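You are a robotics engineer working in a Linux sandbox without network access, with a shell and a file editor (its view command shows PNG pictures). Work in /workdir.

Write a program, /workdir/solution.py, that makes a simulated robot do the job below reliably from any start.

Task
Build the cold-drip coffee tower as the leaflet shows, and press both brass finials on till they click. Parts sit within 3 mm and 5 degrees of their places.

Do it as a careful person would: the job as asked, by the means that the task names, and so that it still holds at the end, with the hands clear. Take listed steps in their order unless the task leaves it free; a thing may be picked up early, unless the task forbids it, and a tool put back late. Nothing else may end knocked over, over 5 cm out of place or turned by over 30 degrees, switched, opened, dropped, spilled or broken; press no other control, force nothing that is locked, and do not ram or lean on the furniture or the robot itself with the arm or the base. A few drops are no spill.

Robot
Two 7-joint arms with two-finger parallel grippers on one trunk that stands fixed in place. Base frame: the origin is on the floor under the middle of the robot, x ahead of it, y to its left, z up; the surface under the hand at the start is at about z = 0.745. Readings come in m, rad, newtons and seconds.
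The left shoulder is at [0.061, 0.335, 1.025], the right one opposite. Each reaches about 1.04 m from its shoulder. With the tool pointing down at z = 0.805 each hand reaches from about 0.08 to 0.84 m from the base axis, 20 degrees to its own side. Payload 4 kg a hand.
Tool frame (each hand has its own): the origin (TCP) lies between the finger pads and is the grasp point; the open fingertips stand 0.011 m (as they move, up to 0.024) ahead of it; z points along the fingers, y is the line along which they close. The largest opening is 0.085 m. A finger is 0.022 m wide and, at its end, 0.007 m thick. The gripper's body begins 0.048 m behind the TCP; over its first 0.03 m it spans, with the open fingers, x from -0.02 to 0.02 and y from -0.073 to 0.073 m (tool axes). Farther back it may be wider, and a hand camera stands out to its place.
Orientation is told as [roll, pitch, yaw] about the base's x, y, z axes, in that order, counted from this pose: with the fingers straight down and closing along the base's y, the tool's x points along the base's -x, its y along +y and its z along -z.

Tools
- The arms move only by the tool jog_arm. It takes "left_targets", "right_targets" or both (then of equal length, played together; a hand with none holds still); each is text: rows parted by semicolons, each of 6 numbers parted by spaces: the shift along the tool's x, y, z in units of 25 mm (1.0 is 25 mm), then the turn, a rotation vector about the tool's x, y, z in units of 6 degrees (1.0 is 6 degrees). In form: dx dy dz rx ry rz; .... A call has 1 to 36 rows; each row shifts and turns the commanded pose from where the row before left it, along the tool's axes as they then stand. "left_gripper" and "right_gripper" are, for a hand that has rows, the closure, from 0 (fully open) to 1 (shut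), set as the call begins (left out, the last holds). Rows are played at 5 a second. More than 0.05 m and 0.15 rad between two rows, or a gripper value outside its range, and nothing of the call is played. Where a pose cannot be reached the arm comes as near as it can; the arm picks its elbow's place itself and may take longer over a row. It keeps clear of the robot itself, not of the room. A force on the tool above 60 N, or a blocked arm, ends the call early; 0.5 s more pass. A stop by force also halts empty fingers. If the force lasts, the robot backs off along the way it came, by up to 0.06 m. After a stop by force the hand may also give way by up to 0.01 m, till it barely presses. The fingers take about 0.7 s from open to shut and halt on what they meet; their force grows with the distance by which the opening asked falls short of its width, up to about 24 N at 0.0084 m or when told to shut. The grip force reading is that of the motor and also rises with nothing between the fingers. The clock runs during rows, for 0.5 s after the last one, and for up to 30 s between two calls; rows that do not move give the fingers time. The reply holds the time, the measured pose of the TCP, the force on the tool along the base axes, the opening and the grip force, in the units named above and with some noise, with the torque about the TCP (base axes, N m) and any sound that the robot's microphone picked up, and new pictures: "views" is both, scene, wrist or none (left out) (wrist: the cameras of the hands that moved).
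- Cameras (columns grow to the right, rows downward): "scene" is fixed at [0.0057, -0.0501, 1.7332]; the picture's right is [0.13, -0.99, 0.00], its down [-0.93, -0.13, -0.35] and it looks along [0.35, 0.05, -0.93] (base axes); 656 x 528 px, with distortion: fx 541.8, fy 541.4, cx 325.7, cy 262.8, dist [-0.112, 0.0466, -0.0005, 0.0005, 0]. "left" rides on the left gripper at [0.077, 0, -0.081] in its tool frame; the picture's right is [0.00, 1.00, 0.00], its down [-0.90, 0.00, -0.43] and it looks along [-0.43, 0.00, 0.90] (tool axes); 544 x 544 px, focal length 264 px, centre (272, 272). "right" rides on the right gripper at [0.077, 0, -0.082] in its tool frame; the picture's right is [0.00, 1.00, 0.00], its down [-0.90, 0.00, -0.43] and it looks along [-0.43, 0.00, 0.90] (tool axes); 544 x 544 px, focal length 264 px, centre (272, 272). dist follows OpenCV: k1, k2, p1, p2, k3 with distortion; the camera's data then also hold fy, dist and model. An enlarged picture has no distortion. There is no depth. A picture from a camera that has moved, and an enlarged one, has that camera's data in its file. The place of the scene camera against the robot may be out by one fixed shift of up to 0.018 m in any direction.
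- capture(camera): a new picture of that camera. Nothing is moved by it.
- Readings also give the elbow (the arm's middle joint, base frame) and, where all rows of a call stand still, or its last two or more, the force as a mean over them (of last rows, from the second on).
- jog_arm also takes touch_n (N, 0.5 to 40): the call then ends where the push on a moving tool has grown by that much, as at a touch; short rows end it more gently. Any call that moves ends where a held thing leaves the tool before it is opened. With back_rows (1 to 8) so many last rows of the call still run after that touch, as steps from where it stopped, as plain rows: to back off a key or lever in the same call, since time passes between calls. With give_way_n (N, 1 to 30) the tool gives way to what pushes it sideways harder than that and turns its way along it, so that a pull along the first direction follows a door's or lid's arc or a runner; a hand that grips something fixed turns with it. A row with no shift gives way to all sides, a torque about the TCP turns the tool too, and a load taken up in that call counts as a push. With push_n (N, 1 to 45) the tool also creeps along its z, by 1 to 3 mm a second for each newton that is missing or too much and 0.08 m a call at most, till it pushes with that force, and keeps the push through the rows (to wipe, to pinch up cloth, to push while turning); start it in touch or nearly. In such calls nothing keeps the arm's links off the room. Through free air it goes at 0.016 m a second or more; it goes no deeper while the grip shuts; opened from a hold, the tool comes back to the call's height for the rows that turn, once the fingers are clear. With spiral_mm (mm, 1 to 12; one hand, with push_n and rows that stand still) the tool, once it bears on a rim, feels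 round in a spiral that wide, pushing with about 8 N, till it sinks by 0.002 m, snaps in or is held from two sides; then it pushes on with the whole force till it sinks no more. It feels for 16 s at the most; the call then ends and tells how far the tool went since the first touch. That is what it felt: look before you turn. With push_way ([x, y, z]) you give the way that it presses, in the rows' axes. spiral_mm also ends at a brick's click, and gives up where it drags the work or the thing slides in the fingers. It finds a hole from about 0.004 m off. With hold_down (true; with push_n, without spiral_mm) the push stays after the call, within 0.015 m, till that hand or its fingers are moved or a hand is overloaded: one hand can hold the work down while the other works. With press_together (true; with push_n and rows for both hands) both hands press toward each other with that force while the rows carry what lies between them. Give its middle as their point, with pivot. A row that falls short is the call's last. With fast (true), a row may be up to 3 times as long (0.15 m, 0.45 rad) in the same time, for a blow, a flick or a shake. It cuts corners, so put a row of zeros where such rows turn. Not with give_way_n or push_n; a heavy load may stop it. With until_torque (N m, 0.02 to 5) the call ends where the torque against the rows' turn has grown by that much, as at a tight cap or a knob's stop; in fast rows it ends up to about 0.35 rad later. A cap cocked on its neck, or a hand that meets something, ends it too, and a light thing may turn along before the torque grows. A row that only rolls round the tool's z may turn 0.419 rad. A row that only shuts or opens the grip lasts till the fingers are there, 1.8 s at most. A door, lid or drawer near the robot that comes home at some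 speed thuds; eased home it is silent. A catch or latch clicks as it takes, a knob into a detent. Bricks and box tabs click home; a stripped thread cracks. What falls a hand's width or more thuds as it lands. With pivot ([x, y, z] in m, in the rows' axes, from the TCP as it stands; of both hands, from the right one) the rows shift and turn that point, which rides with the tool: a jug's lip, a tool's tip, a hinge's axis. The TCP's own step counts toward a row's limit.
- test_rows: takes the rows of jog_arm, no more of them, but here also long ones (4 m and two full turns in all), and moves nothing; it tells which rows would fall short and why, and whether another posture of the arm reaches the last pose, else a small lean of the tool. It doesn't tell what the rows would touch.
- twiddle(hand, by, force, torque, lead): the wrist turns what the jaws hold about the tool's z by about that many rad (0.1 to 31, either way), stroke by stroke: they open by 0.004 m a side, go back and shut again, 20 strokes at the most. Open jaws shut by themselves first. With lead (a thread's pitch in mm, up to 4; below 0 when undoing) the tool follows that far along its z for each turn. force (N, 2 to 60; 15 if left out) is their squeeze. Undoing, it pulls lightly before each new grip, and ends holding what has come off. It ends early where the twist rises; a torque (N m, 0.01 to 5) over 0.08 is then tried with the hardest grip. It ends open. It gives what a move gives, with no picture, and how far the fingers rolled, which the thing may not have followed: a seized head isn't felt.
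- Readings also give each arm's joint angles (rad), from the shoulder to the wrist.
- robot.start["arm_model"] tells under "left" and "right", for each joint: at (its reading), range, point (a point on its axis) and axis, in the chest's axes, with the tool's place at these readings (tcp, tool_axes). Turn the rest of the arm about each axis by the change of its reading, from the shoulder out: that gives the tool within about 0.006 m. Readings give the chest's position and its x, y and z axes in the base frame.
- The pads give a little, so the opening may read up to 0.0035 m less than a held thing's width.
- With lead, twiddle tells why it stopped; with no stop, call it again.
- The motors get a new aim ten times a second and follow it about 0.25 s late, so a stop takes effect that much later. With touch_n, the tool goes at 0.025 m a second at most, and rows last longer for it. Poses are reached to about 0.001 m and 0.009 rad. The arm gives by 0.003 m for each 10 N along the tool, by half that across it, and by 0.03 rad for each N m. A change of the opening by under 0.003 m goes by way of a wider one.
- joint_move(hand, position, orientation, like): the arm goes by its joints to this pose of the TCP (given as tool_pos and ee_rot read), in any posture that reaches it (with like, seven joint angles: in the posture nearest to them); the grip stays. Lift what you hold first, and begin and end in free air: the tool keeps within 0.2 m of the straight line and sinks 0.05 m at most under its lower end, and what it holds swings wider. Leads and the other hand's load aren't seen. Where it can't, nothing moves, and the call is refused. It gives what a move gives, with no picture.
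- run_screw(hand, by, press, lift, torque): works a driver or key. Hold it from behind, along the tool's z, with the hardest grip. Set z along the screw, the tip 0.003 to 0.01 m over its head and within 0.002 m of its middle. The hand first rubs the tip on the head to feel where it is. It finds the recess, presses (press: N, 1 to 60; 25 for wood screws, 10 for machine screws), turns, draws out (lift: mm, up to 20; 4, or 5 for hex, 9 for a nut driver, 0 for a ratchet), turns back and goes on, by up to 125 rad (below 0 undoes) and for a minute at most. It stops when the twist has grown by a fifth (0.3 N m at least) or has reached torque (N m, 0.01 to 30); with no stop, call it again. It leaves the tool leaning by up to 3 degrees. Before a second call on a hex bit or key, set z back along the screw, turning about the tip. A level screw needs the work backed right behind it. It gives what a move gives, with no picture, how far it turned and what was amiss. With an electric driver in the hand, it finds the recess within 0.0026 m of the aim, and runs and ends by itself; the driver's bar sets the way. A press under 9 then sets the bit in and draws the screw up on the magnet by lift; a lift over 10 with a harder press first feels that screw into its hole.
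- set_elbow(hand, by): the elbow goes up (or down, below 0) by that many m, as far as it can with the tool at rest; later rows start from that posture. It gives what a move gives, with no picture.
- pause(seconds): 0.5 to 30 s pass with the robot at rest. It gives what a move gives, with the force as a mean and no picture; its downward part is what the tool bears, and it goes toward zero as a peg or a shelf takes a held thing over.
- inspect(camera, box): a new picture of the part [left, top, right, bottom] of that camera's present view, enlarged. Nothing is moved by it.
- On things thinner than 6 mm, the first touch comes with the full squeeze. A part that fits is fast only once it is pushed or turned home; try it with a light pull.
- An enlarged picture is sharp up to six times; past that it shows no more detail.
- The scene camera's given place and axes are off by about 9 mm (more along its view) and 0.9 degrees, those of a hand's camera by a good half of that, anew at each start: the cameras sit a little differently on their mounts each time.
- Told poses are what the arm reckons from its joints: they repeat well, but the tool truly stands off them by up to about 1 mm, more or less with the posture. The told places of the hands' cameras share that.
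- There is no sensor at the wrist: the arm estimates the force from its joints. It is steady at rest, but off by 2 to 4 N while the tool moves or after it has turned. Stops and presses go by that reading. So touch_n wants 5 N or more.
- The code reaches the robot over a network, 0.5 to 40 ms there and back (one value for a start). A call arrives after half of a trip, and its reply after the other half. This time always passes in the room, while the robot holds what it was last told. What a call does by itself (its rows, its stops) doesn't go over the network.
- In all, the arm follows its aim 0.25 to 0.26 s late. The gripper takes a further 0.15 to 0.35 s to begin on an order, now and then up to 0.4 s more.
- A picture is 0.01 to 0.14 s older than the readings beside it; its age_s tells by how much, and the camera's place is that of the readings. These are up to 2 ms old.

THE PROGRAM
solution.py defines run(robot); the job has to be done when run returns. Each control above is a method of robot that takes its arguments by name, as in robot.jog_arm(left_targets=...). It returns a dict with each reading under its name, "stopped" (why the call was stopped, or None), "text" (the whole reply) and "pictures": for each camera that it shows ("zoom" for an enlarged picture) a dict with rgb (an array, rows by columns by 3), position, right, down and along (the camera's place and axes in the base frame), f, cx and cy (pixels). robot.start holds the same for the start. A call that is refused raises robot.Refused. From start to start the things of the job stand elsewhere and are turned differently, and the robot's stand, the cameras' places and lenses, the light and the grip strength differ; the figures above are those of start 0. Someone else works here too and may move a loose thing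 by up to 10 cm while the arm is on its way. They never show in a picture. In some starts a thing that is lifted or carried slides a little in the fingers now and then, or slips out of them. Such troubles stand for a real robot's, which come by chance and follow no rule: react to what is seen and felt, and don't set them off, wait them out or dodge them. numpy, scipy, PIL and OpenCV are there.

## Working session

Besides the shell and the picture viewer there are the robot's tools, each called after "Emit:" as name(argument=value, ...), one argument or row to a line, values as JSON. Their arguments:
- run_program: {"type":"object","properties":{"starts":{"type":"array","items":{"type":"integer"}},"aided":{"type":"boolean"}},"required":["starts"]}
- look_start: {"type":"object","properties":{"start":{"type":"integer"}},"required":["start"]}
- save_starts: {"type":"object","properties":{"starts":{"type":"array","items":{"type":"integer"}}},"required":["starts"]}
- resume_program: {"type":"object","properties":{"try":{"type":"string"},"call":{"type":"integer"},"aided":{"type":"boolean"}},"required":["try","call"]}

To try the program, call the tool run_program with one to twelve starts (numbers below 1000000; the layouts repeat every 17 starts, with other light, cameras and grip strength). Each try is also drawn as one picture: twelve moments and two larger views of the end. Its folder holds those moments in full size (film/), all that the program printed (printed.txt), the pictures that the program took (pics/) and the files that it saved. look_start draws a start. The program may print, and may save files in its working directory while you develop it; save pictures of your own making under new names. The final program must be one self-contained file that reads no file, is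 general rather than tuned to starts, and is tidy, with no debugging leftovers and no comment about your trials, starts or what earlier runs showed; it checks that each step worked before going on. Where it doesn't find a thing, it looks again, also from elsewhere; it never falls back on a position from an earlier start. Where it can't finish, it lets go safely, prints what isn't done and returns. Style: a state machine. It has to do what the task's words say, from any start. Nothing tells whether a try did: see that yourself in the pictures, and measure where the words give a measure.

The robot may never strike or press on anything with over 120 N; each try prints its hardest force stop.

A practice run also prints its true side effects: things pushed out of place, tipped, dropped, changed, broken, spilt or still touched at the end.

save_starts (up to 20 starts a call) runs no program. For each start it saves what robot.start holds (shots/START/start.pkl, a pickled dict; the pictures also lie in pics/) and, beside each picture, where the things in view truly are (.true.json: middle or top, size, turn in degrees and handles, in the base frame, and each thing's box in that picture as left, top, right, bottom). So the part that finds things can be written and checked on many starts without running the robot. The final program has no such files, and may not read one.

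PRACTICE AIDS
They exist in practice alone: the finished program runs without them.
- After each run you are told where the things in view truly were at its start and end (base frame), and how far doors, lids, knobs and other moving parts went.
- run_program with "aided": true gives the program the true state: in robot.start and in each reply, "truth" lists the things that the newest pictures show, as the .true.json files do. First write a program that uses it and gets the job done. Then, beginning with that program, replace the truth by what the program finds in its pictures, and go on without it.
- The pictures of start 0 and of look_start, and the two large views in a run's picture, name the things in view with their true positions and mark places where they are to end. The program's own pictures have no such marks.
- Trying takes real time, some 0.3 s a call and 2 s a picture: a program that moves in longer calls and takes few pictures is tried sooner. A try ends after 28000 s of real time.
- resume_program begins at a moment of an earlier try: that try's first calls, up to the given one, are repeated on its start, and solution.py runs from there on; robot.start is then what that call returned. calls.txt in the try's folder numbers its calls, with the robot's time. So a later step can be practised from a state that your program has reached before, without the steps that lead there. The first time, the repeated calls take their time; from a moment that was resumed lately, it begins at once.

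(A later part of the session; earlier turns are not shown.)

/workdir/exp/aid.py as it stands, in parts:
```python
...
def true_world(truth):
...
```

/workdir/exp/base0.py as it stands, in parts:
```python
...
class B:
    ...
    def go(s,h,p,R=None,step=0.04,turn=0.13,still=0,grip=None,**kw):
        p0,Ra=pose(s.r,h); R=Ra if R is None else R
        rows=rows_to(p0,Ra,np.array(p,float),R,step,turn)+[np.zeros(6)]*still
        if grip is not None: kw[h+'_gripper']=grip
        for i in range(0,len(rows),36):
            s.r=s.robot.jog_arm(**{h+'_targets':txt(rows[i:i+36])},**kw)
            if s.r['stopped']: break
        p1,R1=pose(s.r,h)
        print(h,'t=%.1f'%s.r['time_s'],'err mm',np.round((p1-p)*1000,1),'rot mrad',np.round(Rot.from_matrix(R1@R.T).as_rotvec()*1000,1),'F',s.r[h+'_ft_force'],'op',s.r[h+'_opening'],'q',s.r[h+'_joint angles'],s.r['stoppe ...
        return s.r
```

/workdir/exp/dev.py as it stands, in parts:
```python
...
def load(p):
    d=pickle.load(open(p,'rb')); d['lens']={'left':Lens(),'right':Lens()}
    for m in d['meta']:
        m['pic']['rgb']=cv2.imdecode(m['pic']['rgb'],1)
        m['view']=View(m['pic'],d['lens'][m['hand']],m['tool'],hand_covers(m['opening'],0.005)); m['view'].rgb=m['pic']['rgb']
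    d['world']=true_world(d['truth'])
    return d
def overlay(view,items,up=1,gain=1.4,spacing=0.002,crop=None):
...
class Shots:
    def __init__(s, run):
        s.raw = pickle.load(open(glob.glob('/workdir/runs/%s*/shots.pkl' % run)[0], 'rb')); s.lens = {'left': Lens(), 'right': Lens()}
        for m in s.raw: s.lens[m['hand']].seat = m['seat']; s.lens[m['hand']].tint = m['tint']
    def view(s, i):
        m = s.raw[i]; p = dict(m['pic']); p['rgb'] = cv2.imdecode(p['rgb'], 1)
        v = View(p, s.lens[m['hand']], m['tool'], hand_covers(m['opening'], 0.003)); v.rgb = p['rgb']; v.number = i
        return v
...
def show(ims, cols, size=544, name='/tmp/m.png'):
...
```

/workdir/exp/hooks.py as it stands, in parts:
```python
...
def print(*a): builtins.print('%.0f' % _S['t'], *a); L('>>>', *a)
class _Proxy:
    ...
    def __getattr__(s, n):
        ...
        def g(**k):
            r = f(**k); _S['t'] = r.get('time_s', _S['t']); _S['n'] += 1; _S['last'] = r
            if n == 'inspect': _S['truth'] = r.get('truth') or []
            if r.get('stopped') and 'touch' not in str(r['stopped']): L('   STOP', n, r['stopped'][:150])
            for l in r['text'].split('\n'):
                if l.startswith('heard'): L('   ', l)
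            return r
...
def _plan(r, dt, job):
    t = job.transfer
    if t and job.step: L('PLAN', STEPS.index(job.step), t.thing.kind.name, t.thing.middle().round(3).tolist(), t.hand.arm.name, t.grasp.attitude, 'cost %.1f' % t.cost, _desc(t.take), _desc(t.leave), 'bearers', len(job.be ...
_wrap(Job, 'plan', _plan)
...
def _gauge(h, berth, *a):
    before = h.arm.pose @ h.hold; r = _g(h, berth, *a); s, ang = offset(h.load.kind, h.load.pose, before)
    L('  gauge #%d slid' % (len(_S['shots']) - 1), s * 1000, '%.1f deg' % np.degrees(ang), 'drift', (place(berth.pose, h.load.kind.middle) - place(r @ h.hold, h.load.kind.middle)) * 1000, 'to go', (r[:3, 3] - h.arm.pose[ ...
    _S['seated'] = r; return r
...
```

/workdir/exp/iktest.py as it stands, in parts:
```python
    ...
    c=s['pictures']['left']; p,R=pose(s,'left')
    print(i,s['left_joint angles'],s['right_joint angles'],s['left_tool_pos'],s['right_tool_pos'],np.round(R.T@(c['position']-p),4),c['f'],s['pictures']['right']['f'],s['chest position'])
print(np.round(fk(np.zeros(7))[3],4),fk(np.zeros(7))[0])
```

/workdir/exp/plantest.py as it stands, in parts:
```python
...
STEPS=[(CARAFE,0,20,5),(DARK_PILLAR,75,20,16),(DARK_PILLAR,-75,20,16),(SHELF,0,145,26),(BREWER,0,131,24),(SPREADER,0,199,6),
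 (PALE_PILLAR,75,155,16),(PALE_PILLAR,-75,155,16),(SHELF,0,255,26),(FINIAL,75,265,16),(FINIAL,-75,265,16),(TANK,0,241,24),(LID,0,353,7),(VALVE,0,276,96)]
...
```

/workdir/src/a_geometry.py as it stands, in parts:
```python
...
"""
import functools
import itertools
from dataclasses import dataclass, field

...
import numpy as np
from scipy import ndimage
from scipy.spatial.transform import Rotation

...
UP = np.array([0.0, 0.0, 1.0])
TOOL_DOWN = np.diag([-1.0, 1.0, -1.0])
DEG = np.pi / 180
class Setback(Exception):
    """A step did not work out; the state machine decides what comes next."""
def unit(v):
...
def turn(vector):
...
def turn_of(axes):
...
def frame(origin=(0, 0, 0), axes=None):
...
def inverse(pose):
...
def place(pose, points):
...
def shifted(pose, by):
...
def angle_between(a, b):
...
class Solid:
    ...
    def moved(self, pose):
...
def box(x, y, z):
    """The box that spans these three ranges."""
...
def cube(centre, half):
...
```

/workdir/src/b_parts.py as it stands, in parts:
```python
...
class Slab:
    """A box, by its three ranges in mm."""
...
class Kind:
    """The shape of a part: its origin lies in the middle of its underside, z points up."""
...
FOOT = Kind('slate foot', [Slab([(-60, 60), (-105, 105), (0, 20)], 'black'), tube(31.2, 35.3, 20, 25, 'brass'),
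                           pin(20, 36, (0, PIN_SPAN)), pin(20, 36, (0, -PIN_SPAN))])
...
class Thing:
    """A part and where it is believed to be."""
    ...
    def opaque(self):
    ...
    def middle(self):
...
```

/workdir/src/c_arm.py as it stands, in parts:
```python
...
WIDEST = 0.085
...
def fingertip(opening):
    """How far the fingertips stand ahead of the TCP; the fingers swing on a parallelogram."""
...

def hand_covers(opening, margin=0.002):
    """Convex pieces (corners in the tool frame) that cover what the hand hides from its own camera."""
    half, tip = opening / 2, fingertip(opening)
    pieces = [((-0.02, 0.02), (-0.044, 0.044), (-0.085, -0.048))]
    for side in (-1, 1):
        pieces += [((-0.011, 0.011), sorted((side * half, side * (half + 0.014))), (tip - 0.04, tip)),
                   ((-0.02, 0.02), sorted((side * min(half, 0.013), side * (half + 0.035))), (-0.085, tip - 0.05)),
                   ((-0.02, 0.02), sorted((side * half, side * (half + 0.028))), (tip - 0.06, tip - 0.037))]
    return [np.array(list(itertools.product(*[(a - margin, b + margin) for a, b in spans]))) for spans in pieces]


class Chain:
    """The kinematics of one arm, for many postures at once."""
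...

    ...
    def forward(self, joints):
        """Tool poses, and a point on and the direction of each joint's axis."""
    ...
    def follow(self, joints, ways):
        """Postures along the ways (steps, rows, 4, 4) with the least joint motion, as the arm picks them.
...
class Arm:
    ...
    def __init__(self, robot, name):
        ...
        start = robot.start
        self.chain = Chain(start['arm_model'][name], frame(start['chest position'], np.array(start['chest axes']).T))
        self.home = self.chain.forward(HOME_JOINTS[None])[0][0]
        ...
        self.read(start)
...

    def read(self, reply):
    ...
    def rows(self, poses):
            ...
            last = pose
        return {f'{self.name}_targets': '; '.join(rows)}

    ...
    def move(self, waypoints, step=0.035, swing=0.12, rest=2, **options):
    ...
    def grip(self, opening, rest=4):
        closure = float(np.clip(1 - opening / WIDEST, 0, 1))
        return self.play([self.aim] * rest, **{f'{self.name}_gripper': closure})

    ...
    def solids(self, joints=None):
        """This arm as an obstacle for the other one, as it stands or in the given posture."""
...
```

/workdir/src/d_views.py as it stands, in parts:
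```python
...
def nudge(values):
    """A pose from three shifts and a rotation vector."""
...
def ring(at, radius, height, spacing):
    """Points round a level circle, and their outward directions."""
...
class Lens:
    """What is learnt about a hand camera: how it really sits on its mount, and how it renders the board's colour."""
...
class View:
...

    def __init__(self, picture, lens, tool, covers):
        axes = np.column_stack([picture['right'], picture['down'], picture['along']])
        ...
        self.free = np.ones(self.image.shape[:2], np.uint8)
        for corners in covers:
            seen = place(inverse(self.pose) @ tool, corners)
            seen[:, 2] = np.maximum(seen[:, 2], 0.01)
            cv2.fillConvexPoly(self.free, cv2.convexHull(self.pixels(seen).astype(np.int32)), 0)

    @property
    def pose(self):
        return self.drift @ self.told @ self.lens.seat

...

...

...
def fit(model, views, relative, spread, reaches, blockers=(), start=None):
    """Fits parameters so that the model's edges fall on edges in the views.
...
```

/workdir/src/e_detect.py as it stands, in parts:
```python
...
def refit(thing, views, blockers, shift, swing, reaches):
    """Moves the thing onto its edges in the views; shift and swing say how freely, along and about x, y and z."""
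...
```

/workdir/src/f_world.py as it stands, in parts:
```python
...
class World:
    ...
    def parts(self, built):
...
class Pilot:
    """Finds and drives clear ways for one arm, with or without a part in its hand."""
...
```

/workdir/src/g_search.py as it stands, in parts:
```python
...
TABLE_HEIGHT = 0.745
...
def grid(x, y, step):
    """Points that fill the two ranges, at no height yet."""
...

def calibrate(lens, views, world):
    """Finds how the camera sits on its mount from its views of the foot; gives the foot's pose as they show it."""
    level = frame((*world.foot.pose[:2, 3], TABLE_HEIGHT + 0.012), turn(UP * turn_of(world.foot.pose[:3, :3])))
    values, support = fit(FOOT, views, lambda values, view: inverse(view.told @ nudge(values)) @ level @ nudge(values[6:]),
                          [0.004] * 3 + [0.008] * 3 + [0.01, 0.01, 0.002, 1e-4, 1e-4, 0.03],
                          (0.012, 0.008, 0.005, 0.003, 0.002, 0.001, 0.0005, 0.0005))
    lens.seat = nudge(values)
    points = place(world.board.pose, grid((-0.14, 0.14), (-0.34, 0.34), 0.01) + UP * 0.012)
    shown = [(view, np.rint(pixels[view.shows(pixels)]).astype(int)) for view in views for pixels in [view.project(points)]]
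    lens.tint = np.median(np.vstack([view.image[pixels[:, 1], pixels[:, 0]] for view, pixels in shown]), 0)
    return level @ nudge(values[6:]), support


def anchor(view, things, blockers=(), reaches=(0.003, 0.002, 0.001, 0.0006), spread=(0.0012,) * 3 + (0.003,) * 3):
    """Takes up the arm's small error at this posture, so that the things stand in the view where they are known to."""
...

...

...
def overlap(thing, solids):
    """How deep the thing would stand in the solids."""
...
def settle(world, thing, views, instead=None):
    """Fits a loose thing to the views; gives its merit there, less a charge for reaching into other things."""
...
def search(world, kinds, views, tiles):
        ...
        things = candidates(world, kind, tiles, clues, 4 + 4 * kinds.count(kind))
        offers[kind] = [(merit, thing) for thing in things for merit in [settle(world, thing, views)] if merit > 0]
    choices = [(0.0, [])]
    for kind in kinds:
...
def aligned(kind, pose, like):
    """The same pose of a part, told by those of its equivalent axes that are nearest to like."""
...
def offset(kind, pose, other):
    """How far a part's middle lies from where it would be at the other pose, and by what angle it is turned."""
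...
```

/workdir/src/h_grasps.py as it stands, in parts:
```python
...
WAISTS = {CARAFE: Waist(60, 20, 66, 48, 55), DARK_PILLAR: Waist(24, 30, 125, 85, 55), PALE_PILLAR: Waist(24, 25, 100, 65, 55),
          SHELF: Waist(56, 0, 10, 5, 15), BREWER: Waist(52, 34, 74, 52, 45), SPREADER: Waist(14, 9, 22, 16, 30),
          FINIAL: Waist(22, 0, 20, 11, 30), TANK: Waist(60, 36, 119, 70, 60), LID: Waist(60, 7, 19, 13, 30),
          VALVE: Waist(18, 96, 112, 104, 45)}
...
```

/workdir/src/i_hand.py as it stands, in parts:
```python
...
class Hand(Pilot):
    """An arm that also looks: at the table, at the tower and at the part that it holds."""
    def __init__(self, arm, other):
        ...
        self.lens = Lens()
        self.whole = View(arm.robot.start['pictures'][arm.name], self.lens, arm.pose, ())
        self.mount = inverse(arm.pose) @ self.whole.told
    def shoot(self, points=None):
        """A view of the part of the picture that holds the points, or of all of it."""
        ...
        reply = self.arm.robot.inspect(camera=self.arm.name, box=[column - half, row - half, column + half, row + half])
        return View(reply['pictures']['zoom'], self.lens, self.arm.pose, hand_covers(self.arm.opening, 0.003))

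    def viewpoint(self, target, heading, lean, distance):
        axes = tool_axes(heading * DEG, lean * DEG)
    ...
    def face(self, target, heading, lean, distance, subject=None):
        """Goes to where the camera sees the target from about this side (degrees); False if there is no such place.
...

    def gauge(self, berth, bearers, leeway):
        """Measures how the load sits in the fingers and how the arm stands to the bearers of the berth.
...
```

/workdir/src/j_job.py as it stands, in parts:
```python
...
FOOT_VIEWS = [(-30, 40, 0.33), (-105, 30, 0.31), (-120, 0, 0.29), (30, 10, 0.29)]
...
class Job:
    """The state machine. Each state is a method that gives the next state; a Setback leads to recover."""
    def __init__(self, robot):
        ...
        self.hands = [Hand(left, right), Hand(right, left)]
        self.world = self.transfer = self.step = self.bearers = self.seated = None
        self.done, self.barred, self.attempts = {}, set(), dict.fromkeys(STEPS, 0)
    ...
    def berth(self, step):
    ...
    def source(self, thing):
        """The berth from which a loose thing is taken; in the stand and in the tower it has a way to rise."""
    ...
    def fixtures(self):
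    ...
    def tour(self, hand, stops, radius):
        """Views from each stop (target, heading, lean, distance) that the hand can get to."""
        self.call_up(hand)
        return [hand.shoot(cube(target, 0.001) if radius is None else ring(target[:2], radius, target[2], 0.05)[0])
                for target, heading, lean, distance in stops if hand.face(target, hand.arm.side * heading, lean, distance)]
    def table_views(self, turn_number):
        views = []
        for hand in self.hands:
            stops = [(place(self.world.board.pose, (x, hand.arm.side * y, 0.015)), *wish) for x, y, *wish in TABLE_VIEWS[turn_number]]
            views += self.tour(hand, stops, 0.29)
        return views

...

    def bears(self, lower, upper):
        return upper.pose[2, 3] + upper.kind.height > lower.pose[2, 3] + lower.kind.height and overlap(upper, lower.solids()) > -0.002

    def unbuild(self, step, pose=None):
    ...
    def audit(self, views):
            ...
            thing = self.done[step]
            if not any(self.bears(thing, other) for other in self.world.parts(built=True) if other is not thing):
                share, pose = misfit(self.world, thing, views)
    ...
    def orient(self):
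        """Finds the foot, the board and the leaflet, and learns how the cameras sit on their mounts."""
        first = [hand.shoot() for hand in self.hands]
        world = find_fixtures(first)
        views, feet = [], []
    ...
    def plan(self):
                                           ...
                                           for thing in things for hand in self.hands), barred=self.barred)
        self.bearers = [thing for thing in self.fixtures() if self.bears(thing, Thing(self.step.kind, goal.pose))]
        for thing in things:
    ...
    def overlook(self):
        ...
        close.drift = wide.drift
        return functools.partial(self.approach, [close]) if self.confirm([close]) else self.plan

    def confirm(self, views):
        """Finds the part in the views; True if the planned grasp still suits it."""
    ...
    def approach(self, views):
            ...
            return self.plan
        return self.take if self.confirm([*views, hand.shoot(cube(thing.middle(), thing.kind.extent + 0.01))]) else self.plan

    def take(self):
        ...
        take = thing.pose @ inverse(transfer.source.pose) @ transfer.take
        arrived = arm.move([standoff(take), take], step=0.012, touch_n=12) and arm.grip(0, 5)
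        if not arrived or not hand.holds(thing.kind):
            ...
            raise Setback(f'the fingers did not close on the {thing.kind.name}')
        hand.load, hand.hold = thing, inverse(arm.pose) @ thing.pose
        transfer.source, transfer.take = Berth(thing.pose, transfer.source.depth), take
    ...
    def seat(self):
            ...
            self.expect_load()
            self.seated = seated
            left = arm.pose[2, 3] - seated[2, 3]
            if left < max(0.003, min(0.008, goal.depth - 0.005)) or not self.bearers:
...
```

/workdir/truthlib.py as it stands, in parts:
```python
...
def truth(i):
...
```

View /tmp/m.png

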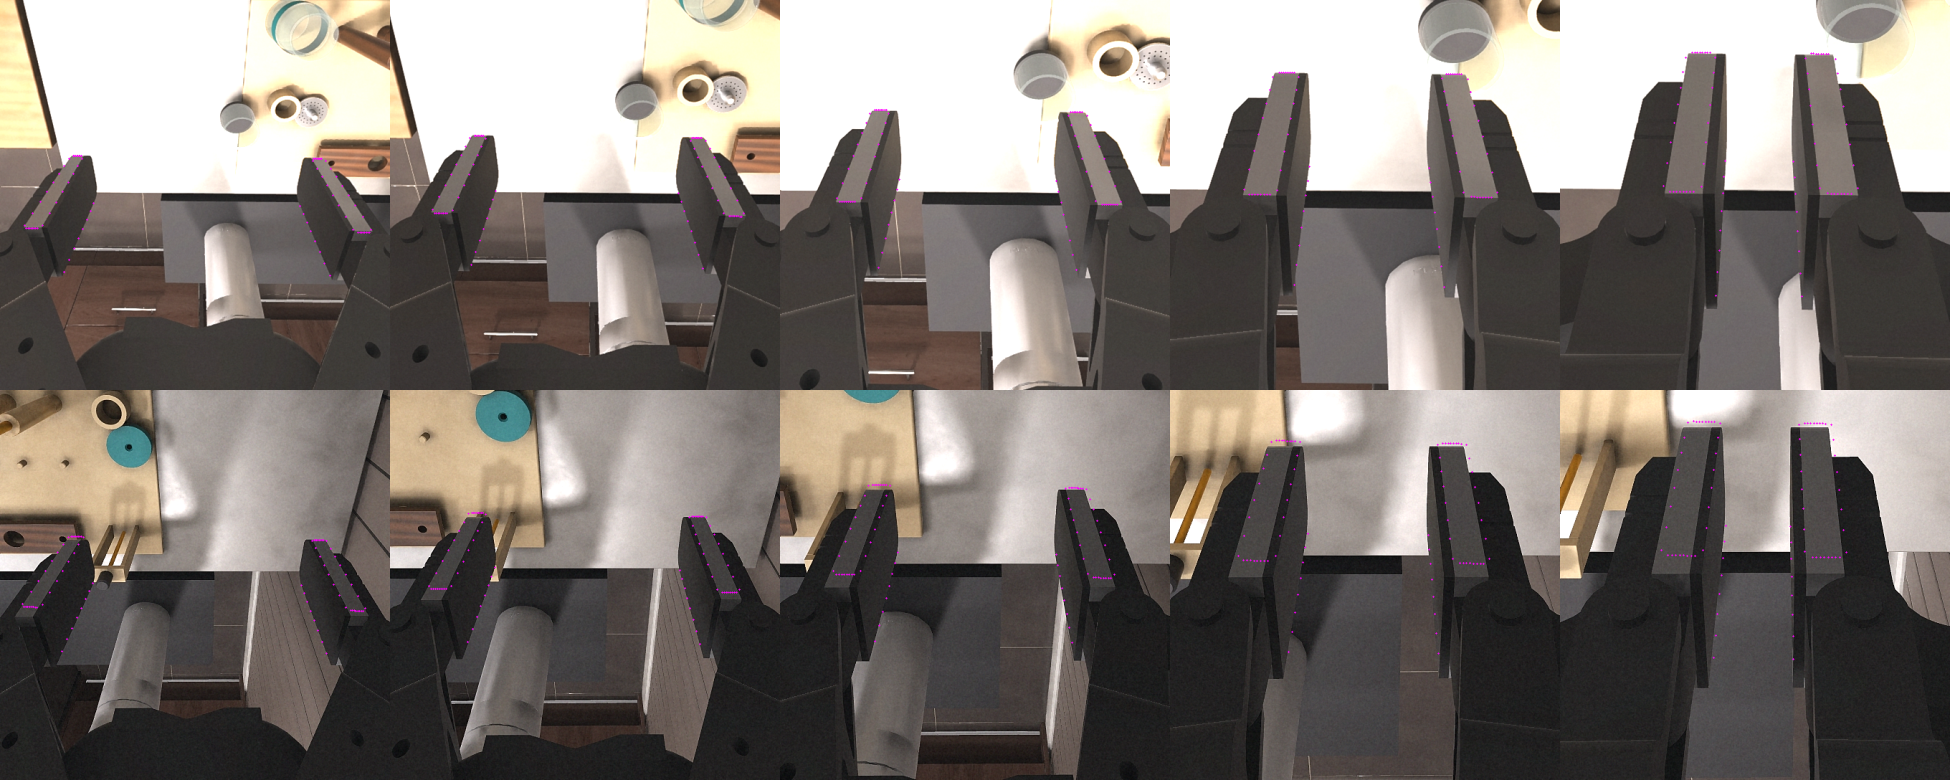

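```bash
cd /workdir && cat > /tmp/a.py <<'EOF'
exec(open('/workdir/exp/dev.py').read())
def pads(opening):
    half, tip = 500 * opening, 1000 * fingertip(opening)
    faces = [((10.99, 11), (1.6, 6.75), (-39, -4.9)), ((-11, -10.99), (0.14, 0.15), (-39, -7))]
    return Kind('finger pads', [Slab([x, np.sort(side * (half + np.array(y))), tip + np.array(z)], 'grey') for x, y, z in faces for side in (-1, 1)])
def seat_by_fingers(view, opening):
    model=pads(opening)
    def relative(values, _): return inverse(view.told @ nudge(values)) @ view.tool
    tries=[fit(model,[view],relative,[0.005]*3+[0.004]*3,(0.002,0.001,0.0005),(),(*start,0,0,0)) for start in itertools.product((-0.006,-0.002,0.002,0.006),(-0.008,-0.004,0,0.004,0.008),(-0.006,0.006))]
    tries.sort(key=lambda t:-t[1])
    v,s=fit(model,[view],relative,[0.005]*3+[0.004]*3,(0.0005,0.0003,0.0002),(),tries[0][0])
    return v,s,[round(t[1],2) for t in tries[:12]]
ims=[]
for f in sorted(glob.glob('runs/013_*')):
  S=Shots.__new__(Shots); S.raw=pickle.load(open(f+'/shots.pkl','rb')); S.lens={'left':Lens(),'right':Lens()}
  for h in ('left','right'):
    for i,m in enumerate(S.raw):
        if m['hand']==h and m['state']=='fingers' and 0.04<m['opening']<0.07:
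            v=S.view(i); v.free[:]=1; t=time.time()
            x,s,ss=seat_by_fingers(v,m['opening']); S.lens[h].seat=nudge(x)
            p=place(inverse(v.told)@v.tool,[0,0,0]); 
            print(f[-7:],h,'%.3f'%m['opening'],x[:3]*1000,np.degrees(x[3:]),'tcp shift',(place(inverse(nudge(x)),p)-p)*1000,'%.2f'%s,ss[::2],'%.1fs'%(time.time()-t))
            if m['opening']<0.05: ims.append(overlay(v,[(pads(m['opening']),v.tool)],gain=2.2,spacing=0.003))
show(ims,5,390)
EOF
python3 /tmp/a.py
```

```text
start17 left 0.065 [-0.89  2.05 -5.17] [-0.02 -0.05 -0.05] tcp shift [ 0.96 -2.08  5.17] 0.87 [0.86, 0.85, 0.73, 0.71, 0.71, 0.7] 0.4s
start17 left 0.045 [-0.93  1.72 -4.68] [-0.02 -0.1  -0.13] tcp shift [ 1.04 -1.76  4.69] 0.90 [0.89, 0.88, 0.88, 0.81, 0.75, 0.73] 0.4s
start17 right 0.065 [ 5.73 -3.33 -5.87] [-0.03  0.1   0.04] tcp shift [-5.9   3.27  5.88] 0.84 [0.85, 0.84, 0.67, 0.66, 0.66, 0.6] 0.3s
start17 right 0.045 [ 5.78 -3.41 -5.71] [-0.02  0.11  0.03] tcp shift [-5.99  3.36  5.71] 0.86 [0.85, 0.85, 0.69, 0.67, 0.66, 0.64] 0.4s
start35 left 0.065 [-1.77 -1.65 10.64] [-0.01 -0.03 -0.  ] tcp shift [  1.82   1.63 -10.63] 0.84 [0.83, 0.69, 0.64, 0.61, 0.58, 0.57] 0.4s
start35 left 0.045 [-1.74 -1.75 10.94] [ 0.01 -0.04  0.  ] tcp shift [  1.8    1.77 -10.95] 0.87 [0.85, 0.75, 0.64, 0.62, 0.6, 0.59] 0.4s
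start35 right 0.065 [-5.07 -5.63 -5.81] [-0.04 -0.02  0.11] tcp shift [5.18 5.55 5.83] 0.85 [0.85, 0.68, 0.66, 0.65, 0.63, 0.56] 0.3s
start35 right 0.045 [-5.04 -5.65 -5.73] [-0.02 -0.02  0.07] tcp shift [5.13 5.59 5.75] 0.89 [0.89, 0.8, 0.7, 0.7, 0.67, 0.64] 0.4s
_start5 left 0.065 [-4.33  2.71 -6.39] [-0.03 -0.08 -0.03] tcp shift [ 4.47 -2.77  6.4 ] 0.89 [0.88, 0.87, 0.72, 0.72, 0.69, 0.69] 0.4s
_start5 left 0.045 [-4.28  2.66 -5.98] [-0.02 -0.1  -0.01] tcp shift [ 4.47 -2.69  5.98] 0.89 [0.86, 0.8, 0.78, 0.76, 0.71, 0.7] 0.7s
_start5 right 0.065 [ 6.23 -6.7   2.83] [ 0.02 -0.07 -0.16] tcp shift [-6.22  6.71 -2.83] 0.85 [0.84, 0.69, 0.61, 0.6, 0.55, 0.52] 0.3s
_start5 right 0.045 [ 6.18 -6.75  3.2 ] [ 0.05 -0.03 -0.08] tcp shift [-6.18  6.83 -3.23] 0.83 [0.83, 0.82, 0.64, 0.61, 0.58, 0.58] 0.4s
start53 left 0.065 [ 0.63  0.97 -0.57] [ 0.05 -0.05 -0.16] tcp shift [-0.63 -0.88  0.54] 0.90 [0.89, 0.88, 0.75, 0.73, 0.71, 0.7] 0.3s
start53 left 0.045 [ 0.68  0.87 -0.28] [ 0.02 -0.04 -0.11] tcp shift [-0.66 -0.83  0.27] 0.91 [0.91, 0.91, 0.91, 0.9, 0.88, 0.78] 0.4s
start53 right 0.065 [-0.6   7.41  6.55] [-0.09  0.01  0.01] tcp shift [ 0.57 -7.57 -6.5 ] 0.87 [0.86, 0.86, 0.71, 0.61, 0.6, 0.57] 0.3s
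start53 right 0.045 [-0.61  7.4   6.84] [-0.07  0.02  0.  ] tcp shift [ 0.57 -7.53 -6.81] 0.89 [0.89, 0.88, 0.66, 0.63, 0.62, 0.58] 0.4s
start71 left 0.065 [0.43 0.09 4.84] [0.01 0.01 0.12] tcp shift [-0.38 -0.07 -4.84] 0.82 [0.82, 0.81, 0.8, 0.66, 0.65, 0.6] 0.3s
start71 left 0.045 [ 0.5  -0.01  4.94] [ 0.03 -0.02  0.07] tcp shift [-0.43  0.06 -4.96] 0.86 [0.86, 0.86, 0.85, 0.85, 0.84, 0.67] 0.4s
start71 right 0.065 [-2.53  3.57 -4.29] [-0.04 -0.03 -0.1 ] tcp shift [ 2.54 -3.65  4.31] 0.87 [0.86, 0.86, 0.84, 0.7, 0.69, 0.69] 0.3s
start71 right 0.045 [-2.57  3.53 -4.18] [-0.02 -0.02 -0.06] tcp shift [ 2.58 -3.57  4.19] 0.88 [0.87, 0.86, 0.84, 0.72, 0.69, 0.66] 0.4s
```

```bash
cd /workdir && python3 - <<'EOF'
import re
def sub(f, a, b, n=1):
    s=open(f).read(); assert s.count(a)>=1, (f,a); open(f,'w').write(s.replace(a,b) if n==0 else s.replace(a,b,n))
sub('src/a_geometry.py','import functools\n','import copy\nimport functools\n')
sub('src/a_geometry.py','from scipy import ndimage\n','')
sub('src/a_geometry.py','dataclass, field','dataclass')
s=open('src/c_arm.py').read()
a=s.index('def hand_covers'); b=s.index('class Chain')
s=s[:a]+'''def hand_boxes(opening):
    """Boxes in the tool frame that cover what the hand's own camera sees of the hand."""
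    half, tip = opening / 2, fingertip(opening)
    boxes = [box((-0.02, 0.02), (-0.044, 0.044), (-0.085, -0.048))]
    for side in (-1, 1):
        boxes += [box((-0.011, 0.011), (side * half, side * (half + 0.014)), (tip - 0.04, tip)),
                  box((-0.02, 0.02), (side * min(half, 0.013), side * (half + 0.035)), (-0.085, tip - 0.05)),
                  box((-0.02, 0.02), (side * half, side * (half + 0.028)), (tip - 0.06, tip - 0.037))]
    return boxes


def finger_pads(opening):
    """What the hand's camera sees clearly of each pad: its pale flank and the far edge of its inner face."""
    half, tip = 500 * opening, 1000 * fingertip(opening)
    faces = [((10.99, 11), (1.6, 6.75), (-39, -4.9)), ((-11, -10.99), (0.14, 0.15), (-39, -7))]
    return Kind('finger pads', [Slab([x, np.sort(side * (half + np.array(y))), tip + np.array(z)], 'grey')
                                for x, y, z in faces for side in (-1, 1)])


'''+s[b:]
open('src/c_arm.py','w').write(s)
sub('src/d_views.py','def __init__(self, picture, lens, tool, covers):','def __init__(self, picture, lens, tool, opening):')
sub('src/d_views.py','''        for corners in covers:
            seen = place(inverse(self.pose) @ tool, corners)
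''','''        for solid in hand_boxes(opening):
            seen = place(inverse(self.pose) @ tool @ solid.pose, cube(0, np.array(solid.half) + 0.002))
''')
sub('src/d_views.py','''    @property
    def pose(self):
        return self.drift''','''    def unmasked(self):
        """The same view with the hand not blanked out."""
        twin = copy.copy(self)
        twin.free = np.ones_like(self.free)
        return twin

    @property
    def pose(self):
        return self.drift''')
s=open('src/g_search.py').read()
a=s.index('def calibrate'); b=s.index('    points = place(world.board.pose, grid((-0.14, 0.14)')
s=s[:a]+'''def calibrate(lens, views, world):
    """Finds from views of the foot how the camera is turned about the fingers; gives the foot's pose as they show it."""
    level = frame((*world.foot.pose[:2, 3], TABLE_HEIGHT + 0.012), turn(UP * turn_of(world.foot.pose[:3, :3])))
    fingers = frame(place(inverse(views[0].told @ lens.seat) @ views[0].tool, (0.011, 0, 0)))

    def seat(values):
        return lens.seat @ fingers @ frame(axes=turn(values[6:])) @ inverse(fingers)
    values, support = fit(FOOT, views, lambda values, view: inverse(view.told @ seat(values)) @ level @ nudge(values),
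                          [0.01, 0.01, 0.0005, 1e-4, 1e-4, 0.03] + [0.008] * 3, (0.012, 0.008, 0.005, 0.003, 0.002, 0.001))
    lens.seat = seat(values)
'''+s[b:]
s=s.replace("return level @ nudge(values[6:]), support","return level @ nudge(values), support")
s=s.replace("reaches=(0.003, 0.002, 0.001, 0.0006), spread=(0.0012,) * 3 + (0.003,) * 3)","reaches=(0.004, 0.003, 0.002, 0.001, 0.0006), spread=(0.0012,) * 3 + (0.005,) * 3)")
s=s.replace('''        offers[kind] = [(merit, thing) for thing in things for merit in [settle(world, thing, views)] if merit > 0]
''','''        offers[kind] = [(merit, thing) for thing in things for merit in [settle(world, thing, views)] if merit > 0 and
                        not any(other.kind is kind and np.linalg.norm(other.middle() - thing.middle()) < 0.009 for other in world.things)]
''')
open('src/g_search.py','w').write(s)

s=open('src/i_hand.py').read()
s=s.replace("self.lens, arm.pose, ())","self.lens, arm.pose, arm.opening)").replace("hand_covers(self.arm.opening, 0.003))","self.arm.opening)")
s=s.replace('''    def viewpoint(self''','''    def study_fingers(self):
        """Finds from the finger pads where the camera really sits on its mount."""
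        self.arm.grip(0.05)
        self.lens.seat = np.eye(4)
        view = self.shoot(place(self.arm.pose, cube(0, np.array([0.02, 0.05, 0.035])))).unmasked()
        pads, shifts = finger_pads(self.arm.opening), np.arange(-0.014, 0.015, 0.004)

        def attempt(start, reaches):
            return fit(pads, [view], lambda values, _: inverse(view.told @ nudge(values)) @ view.tool,
                       [0.006] * 3 + [0.004] * 3, reaches, (), start)
        starts = itertools.product(shifts, shifts, (-0.007, 0.007), *[(0,)] * 3)
        values, _ = max((attempt(start, (0.002, 0.001, 0.0005)) for start in starts), key=lambda result: result[1])
        values, support = attempt(values, (0.0005, 0.0003, 0.0002))
        self.lens.seat = nudge(values)
        self.arm.grip(WIDEST)
        if support < 0.6:
            raise Setback(f'the {self.arm.name} camera does not show the fingers clearly')

    def viewpoint(self''')
a=s.index('    def gauge')
s=s[:a]+'''    def find_load(self, view, leeway):
        """The pose of the load in the view; it may have slid down in the fingers, and by about the leeway aside."""
        load, tool, tries = self.load, view.tool, []
        closing = unit(tool[:3, 1] * (1, 1, 0))
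        level = frame(tool[:3, 3], np.column_stack([np.cross(closing, UP), closing, UP]))
        blockers = self.world.opaque([load]) + [solid.moved(tool) for solid in hand_boxes(self.arm.opening)]
        for drop in (0, 0.005, 0.01, 0.016):
            def pose(values):
                return level @ nudge(values) @ inverse(level) @ shifted(tool @ self.hold, -UP * drop)
            values, support = fit(load.kind, [view.unmasked()], lambda values, _: inverse(view.pose) @ pose(values),
                                  (leeway, 0.0005, 0.003, 0.005, 0.015, 0.005),
                                  (0.6 * leeway + 0.001, 0.0015, 0.001, 0.0005, 0.0003), blockers)
            tries.append((support - 2 * drop, pose(values)))
        pose = max(tries, key=lambda pair: pair[0])[1]
        slide = offset(load.kind, pose, tool @ self.hold)[0][2]
        if slide < -0.002:
            self.hold = inverse(tool) @ shifted(tool @ self.hold, UP * slide)
        return pose

    def gauge(self, berth, bearers, leeway):
        """Measures in one picture how the load stands to the bearers of its berth.

        Gives the tool's pose at which the load would lie in the berth.
        """
        load, world, tool = self.load, self.world, self.arm.pose
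        skin = np.vstack([place(pose, load.kind.skin) for pose in (tool @ self.hold, berth.pose)])
        view = self.shoot(np.vstack([cube(point, 0.012) for point in skin[::5]] + [cube(berth.pose[:3, 3], 0.05)]))
        load.pose = self.find_load(view, leeway)
        anchor(view, [world.foot, world.board] + world.parts(built=True), load.opaque())
        if bearers:
            anchor(view, bearers, world.opaque(bearers), (0.0012, 0.0008, 0.0005, 0.0003), (0.0006, 0.0006, 0.0004, 1e-4, 1e-4, 1e-4))
        seated = inverse(view.drift) @ aligned(load.kind, berth.pose, view.drift @ load.pose)
        return seated @ inverse(load.pose) @ tool
'''
open('src/i_hand.py','w').write(s)

f='src/j_job.py'
sub(f,"self.bearers = self.seated = None","self.bearers = None")
sub(f,"            self.seated = seated\n","")
sub(f,"hand.shoot(cube(target, 0.001) if radius is None else ring(target[:2], radius, target[2], 0.05)[0])","hand.shoot(ring(target[:2], radius, target[2], 0.05)[0])")
sub(f,'''    def bears(self, lower, upper):
        return upper.pose[2, 3] + upper.kind.height > lower.pose[2, 3] + lower.kind.height and overlap(upper, lower.solids()) > -0.002
''','''    def bearers_of(self, step):
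        """The foot and the parts of earlier steps that the part of this step rests on."""
        thing = Thing(step.kind, self.berth(step).pose)
        earlier = [self.world.foot] + [self.done[other] for other in STEPS[:STEPS.index(step)] if other in self.done]
        return [lower for lower in earlier if overlap(thing, lower.solids()) > -0.002]
''')
sub(f,"if not any(self.bears(thing, other) for other in self.world.parts(built=True) if other is not thing):","if not any(thing in self.bearers_of(other) for other in self.done):")
sub(f,"self.bearers = [thing for thing in self.fixtures() if self.bears(thing, Thing(self.step.kind, goal.pose))]","self.bearers = self.bearers_of(self.step)")
sub(f,"        first = [hand.shoot() for hand in self.hands]\n","        for hand in self.hands:\n            hand.study_fingers()\n        first = [hand.shoot() for hand in self.hands]\n")
sub(f,'''        return functools.partial(self.approach, [close]) if self.confirm([close]) else self.plan
''','''        return functools.partial(self.approach, [close]) if self.confirm([close]) else self.plan
''')
s=open(f).read()
a=s.index("        return self.take if self.confirm("); b=s.index("        arrived = arm.move(")
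s=s[:a]+'''        view, seen = hand.shoot(cube(thing.middle(), thing.kind.extent + 0.012)), Thing(thing.kind, thing.pose)
        refit(seen, [view], self.world.opaque([thing]), (0.003, 0.003, 0.0005), 1e-3, (0.003, 0.002, 0.001, 0.0006))
        view.drift = frame((thing.middle() - seen.middle()) * bool(views))
        if not self.confirm([*views, view]):
            return self.plan
        return functools.partial(self.take, inverse(view.drift) @ thing.pose)

    def take(self, pose):
        """Grips the part, which stands at this pose for the arm, and lifts it free."""
        transfer = self.transfer
        hand, thing, arm = transfer.hand, transfer.thing, transfer.hand.arm
        take = pose @ inverse(transfer.source.pose) @ transfer.take
'''+s[b:]
s=s.replace("hand.load, hand.hold = thing, inverse(arm.pose) @ thing.pose","hand.load, hand.hold = thing, inverse(arm.pose) @ pose\n        hand.hold[1, 3] -= place(hand.hold, UP * WAISTS[thing.kind].best / 1000)[1]")
open(f,'w').write(s)
sub('exp/dev.py',"m['tool'],hand_covers(m['opening'],0.005))","m['tool'],m['opening'])")
sub('exp/dev.py',"m['tool'], hand_covers(m['opening'], 0.003))","m['tool'], m['opening'])")
sub('exp/dev.py',"glob.glob('/workdir/runs/%s*/shots.pkl' % run)[0]","sorted(glob.glob('/workdir/runs/%s*/shots.pkl' % run),key=len)[0]")
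sub('exp/hooks.py',"(place(berth.pose, h.load.kind.middle) - place(r @ h.hold, h.load.kind.middle))","(place(berth.pose, h.load.kind.middle) - place(r @ inverse(h.arm.pose) @ h.load.pose, h.load.kind.middle))")
sub('exp/hooks.py',"'touch' not in str(r['stopped'])","'as much as was asked' not in str(r['stopped'])")
EOF
cat exp/plantest.py | head -40
```

```text
exec(open('/workdir/exp/dev.py').read())
from truthlib import truth
class Fake:
    def __init__(s,i): s.start=pickle.load(open(f'/workdir/shots/{i}/start.pkl','rb'))
STEPS=[(CARAFE,0,20,5),(DARK_PILLAR,75,20,16),(DARK_PILLAR,-75,20,16),(SHELF,0,145,26),(BREWER,0,131,24),(SPREADER,0,199,6),
 (PALE_PILLAR,75,155,16),(PALE_PILLAR,-75,155,16),(SHELF,0,255,26),(FINIAL,75,265,16),(FINIAL,-75,265,16),(TANK,0,241,24),(LID,0,353,7),(VALVE,0,276,96)]
def setup(i):
    rb=Fake(i); W=true_world(truth(i)); L,R=Arm(rb,'left'),Arm(rb,'right')
    for a in (L,R): a.joints=HOME_JOINTS.copy(); a.pose=a.aim=a.home
    return W,[Pilot(L,R,W),Pilot(R,L,W)]
def desc(t): return '%4d/%3d'%(np.degrees(np.arctan2(t[1,2]+1e-3*t[1,0],t[0,2]+1e-3*t[0,0])),np.degrees(np.arccos(-t[2,2])))
if __name__=='__main__':
  for k in WAISTS: print(k.name,len(grasps_of(k)))
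  for i in map(int,sys.argv[1:]):
    W,P=setup(i); foot=[t for t in W.things if t.kind is FOOT][0]; print('start',i,foot.pose[:3,3],len(W.things))
    for kind,y,z,depth in STEPS:
        T=foot.pose@frame((0,y/1000,z/1000)); t0=time.time()
        c=[t for t in W.things if t.kind is kind and not t.built]
        if not c: print('  missing',kind.name); W.things.append(Thing(kind,T,True)); continue
        best=None
        for t in c:
          for p in P:
            b=best_transfer(Site(p,t,t.pose,0.11 if kind is VALVE else 0.04),Site(p,t,T,depth/1000+0.02),best[0].cost if best else np.inf)
            if b: best=(b,t)
        if best:
            b,t=best; print('  %-20s'%kind.name,b.pilot.arm.name[0],b.grasp.attitude,'cost %.1f (%.1f)'%(b.cost,b.grasp.cost),desc(b.take),desc(b.leave),'h %.0f'%(b.grasp.tool[2,3]*1000),'t %.1f'%(time.time()-t0), 'lying' if t.pose[2,2]<.8 else '')
        else: t=c[0]; print('  NONE',kind.name,t.pose[:3,3],t.pose[:3,2],'t %.1f'%(time.time()-t0))
        t.pose=T; t.built=True
```

```bash
cd /workdir && cat truthlib.py; cat > exp/sim.py <<'EOF'
exec(open('/workdir/exp/dev.py').read())
from truthlib import truth
class Fake:
    class Refused(Exception): pass
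    def __init__(s,i):
        s.start=pickle.load(open(f'/workdir/shots/{i}/start.pkl','rb')); st=s.start; s.t=0; s.calls=0
        s.ch={h:Chain(st['arm_model'][h],frame(st['chest position'],np.array(st['chest axes']).T)) for h in('left','right')}
        s.q={h:np.array(st[h+'_joint angles']) for h in s.ch}; s.aim={h:frame(st[h+'_tool_pos'],Rotation.from_euler('xyz',st[h+'_ee_rot']).as_matrix()@TOOL_DOWN) for h in s.ch}
        s.open={h:0.085 for h in s.ch}; s.width=0
    def reply(s):
        r=dict(stopped=None,text='',time_s=s.t); s.calls+=1
        for h in s.ch:
            T=s.ch[h].forward(s.q[h][None])[0][0]
            r.update({h+'_tool_pos':T[:3,3],h+'_ee_rot':Rotation.from_matrix(T[:3,:3]@TOOL_DOWN).as_euler('xyz'),h+'_joint angles':s.q[h],h+'_ft_force':[0,0,0],h+'_opening':s.open[h]})
        return r
    def poses(s,h,text):
        T=s.aim[h]; out=[]
        for row in text.split(';'):
            v=np.array(row.split(),float); T=T@frame(v[:3]*0.025,turn(v[3:]*6*DEG)); out.append(T)
        return out
    def jog_arm(s,**k):
        for h in s.ch:
            if h+'_targets' in k:
                P=s.poses(h,k[h+'_targets']); q,res=s.ch[h].follow(s.q[h][None],np.array(P)[:,None]); s.q[h]=q[-1,0]; s.aim[h]=P[-1]; s.t+=0.2*len(P)+0.5
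                if res.min()<-0.5: print('   SHORT',h)
            if h+'_gripper' in k: s.open[h]=0.085*(1-k[h+'_gripper']) or s.width
        return s.reply()
    def test_rows(s,**k): return dict(text='')
    def joint_move(s,hand,position,orientation,like):
        s.q[hand]=np.array(like); s.aim[hand]=s.ch[hand].forward(s.q[hand][None])[0][0]; s.t+=4; return s.reply()
def desc(t): return '%d/%d'%(np.degrees(np.arctan2(t[1,2]+1e-3*t[1,0],t[0,2]+1e-3*t[0,0])),np.degrees(np.arccos(np.clip(-t[2,2],-1,1))))
Hand.shoot=lambda s,p=None:None
anchor=lambda *a,**k:1
refit=lambda *a,**k:None
stays=lambda *a:True
misfit=lambda w,t,v:(0,t.pose)
Hand.gauge=lambda s,b,be,l:aligned(s.load.kind,b.pose,s.arm.pose@s.hold)@inverse(s.hold)
EV=[]
_esc=Pilot.escape
def _e(s): EV.append('escape %s in %s from %s %s'%(s.arm.name,JOB.now,s.arm.aim[:3,3].round(2),desc(s.arm.aim))); _esc(s)
Pilot.escape=_e
_face=Hand.face
def _f(s,*a):
    r=_face(s,*a)
    if not r: EV.append('no viewpoint %s %s'%(s.arm.name,JOB.now))
    return r
Hand.face=_f
class V: drift=np.eye(4)
Hand.shoot=lambda s,p=None:V()
class SimJob(Job):
    verbose=False
    def orient(s):
        s.world=s.given
        for h in s.hands: h.world=s.world
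        s.table_views(0)
        for h in s.hands: s.tour(h,[(s.world.foot.middle(),*w) for w in FOOT_VIEWS],0.15)
        return s.plan
    def survey(s,v=()): return s.plan
    def confirm(s,v): return True
    def press(s,c): return s.release
    def plan(s):
        t0=time.time(); r=Job.plan(s); t=s.transfer
        if s.step and r!=s.finish:
            s.robot.width=WAISTS[t.thing.kind].width/1000
            line='%s %s %s %.1f %s>%s %s t%.0f'%(t.thing.kind.name.split()[-1],t.hand.arm.name[0],t.grasp.attitude,t.cost,desc(t.take),desc(t.leave),'' if s.bearers else 'DETOUR tilt %.0f'%np.degrees(angle_between(t.goal.pose[:3,2],UP)),time.time()-t0)
            if s.verbose: print('  ',line)
            elif t.cost>7 or not s.bearers or s.attempts[s.step]>1: EV.append(line)
        return r
    def run(s):
        state=s.wake
        while state:
            s.now=getattr(state,'func',state).__name__
            try: state=state()
            except Setback as e: EV.append('SETBACK %s'%e); return
def simulate(i,verbose=False,change=None):
    global JOB
    rb=Fake(i); JOB=SimJob(rb); JOB.given=true_world(truth(i)); JOB.verbose=verbose
    for t in JOB.given.things[:3]: t.built=False
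    if change: change(JOB.given)
    EV.clear(); t0=time.time(); JOB.run()
    print('layout',i,'robot %.0f s'%rb.t,'calls',rb.calls,'cpu %.0f'%(time.time()-t0),'parts',len(JOB.given.things)-3)
    for e in EV: print('    ',e)
if __name__=='__main__':
    for i in map(int,sys.argv[1:]): simulate(i,len(sys.argv)==2)
EOF
export OMP_NUM_THREADS=1; (python3 exp/sim.py 0 1 2 3 4 5 6 7 > /tmp/o1 2>&1 &  python3 exp/sim.py 8 9 10 11 12 13 14 15 16 > /tmp/o2 2>&1; wait); cat /tmp/o1 /tmp/o2
```

```text
import json,glob,pickle,numpy as np
def truth(i):
    out={}
    for c in ['scene','left','right']:
        for t in json.load(open(f'/workdir/shots/{i}/pics/000_{c}.true.json'))['things']:
            out[(t['name'],tuple(t['centre']))]=t
    return list(out.values())
Still running in the background as job /tmp/bash_jobs.1000/91e6edce33e8 (pid 3939).
```

```bash
cat /tmp/bash_jobs.1000/91e6edce33e8/rc 2>/dev/null; pgrep -af sim.py; cat /tmp/o1 /tmp/o2
```

```text
0
The tower is built and both finials clicked.
layout 0 robot 652 s calls 335 cpu 77 parts 14
     escape right in overlook from [0.4  0.06 0.91] -14/45
The tower is built and both finials clicked.
layout 1 robot 621 s calls 317 cpu 64 parts 14
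     finial l (45, True) 13.7 -37/45>-90/45  t2
The tower is built and both finials clicked.
layout 2 robot 682 s calls 362 cpu 76 parts 14
     finial r (90, False) 12.6 -91/9>90/90  t3
The tower is built and both finials clicked.
layout 3 robot 681 s calls 352 cpu 64 parts 14
     escape right in overlook from [0.4  0.06 0.91] -14/45
     lid r (15, False) 8.4 127/15>90/14  t1
   SHORT right
   SHORT right
The tower is built and both finials clicked.
layout 4 robot 622 s calls 305 cpu 70 parts 14
     escape right in carry from [ 0.61 -0.28  0.82] 138/29
     rod r (60, True) 7.0 -75/59>44/59  t4
The tower is built and both finials clicked.
layout 5 robot 651 s calls 334 cpu 68 parts 14
     escape right in overlook from [0.4  0.02 0.91] -30/45
     finial r (15, True) 7.9 -92/14>120/14  t3
     lid r (30, False) 8.3 132/18>90/29  t2
The tower is built and both finials clicked.
layout 6 robot 688 s calls 369 cpu 67 parts 14
     lid r (15, False) 7.3 96/14>75/14  t2
The tower is built and both finials clicked.
layout 7 robot 663 s calls 347 cpu 98 parts 14
     escape right in overlook from [0.4  0.02 0.91] -30/45
     no viewpoint left overlook
     spreader r (15, True) 6.2 53/15>105/14  t5
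The tower is built and both finials clicked.
layout 8 robot 670 s calls 353 cpu 74 parts 14
The tower is built and both finials clicked.
layout 9 robot 726 s calls 378 cpu 72 parts 14
     escape right in carry from [0.54 0.14 0.9 ] 29/45
     finial r (75, True) 11.2 -177/14>75/75  t2
     tank r (90, False) 10.0 -113/10>0/90  t1
The tower is built and both finials clicked.
layout 10 robot 622 s calls 319 cpu 65 parts 14
     tank r (60, False) 8.7 -101/31>90/59  t3
The tower is built and both finials clicked.
layout 11 robot 660 s calls 341 cpu 63 parts 14
     escape right in overlook from [ 0.51 -0.04  0.85] -45/59
     finial r (75, True) 10.7 -3/14>59/75  t2
     rod r (45, False) 7.3 -75/45>59/45  t3
     escape right in overlook from [ 0.53 -0.08  1.19] 30/14
The tower is built and both finials clicked.
layout 12 robot 630 s calls 339 cpu 69 parts 14
layout 13 robot 463 s calls 241 cpu 56 parts 14
     SETBACK no grasp reaches the brass finial
layout 14 robot 479 s calls 247 cpu 46 parts 14
     escape right in overlook from [0.4  0.06 0.91] -14/44
     SETBACK no grasp reaches the brass finial
The tower is built and both finials clicked.
layout 15 robot 651 s calls 337 cpu 66 parts 14
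     finial r (30, False) 9.6 112/30>75/29  t3
     rod r (45, False) 7.3 -75/45>59/45  t2
layout 16 robot 480 s calls 250 cpu 51 parts 14
     escape right in overlook from [ 0.48 -0.01  0.85] 134/60
     finial l (75, False) 17.4 -39/17>14/75  t2
     SETBACK no grasp reaches the tall water tank
```

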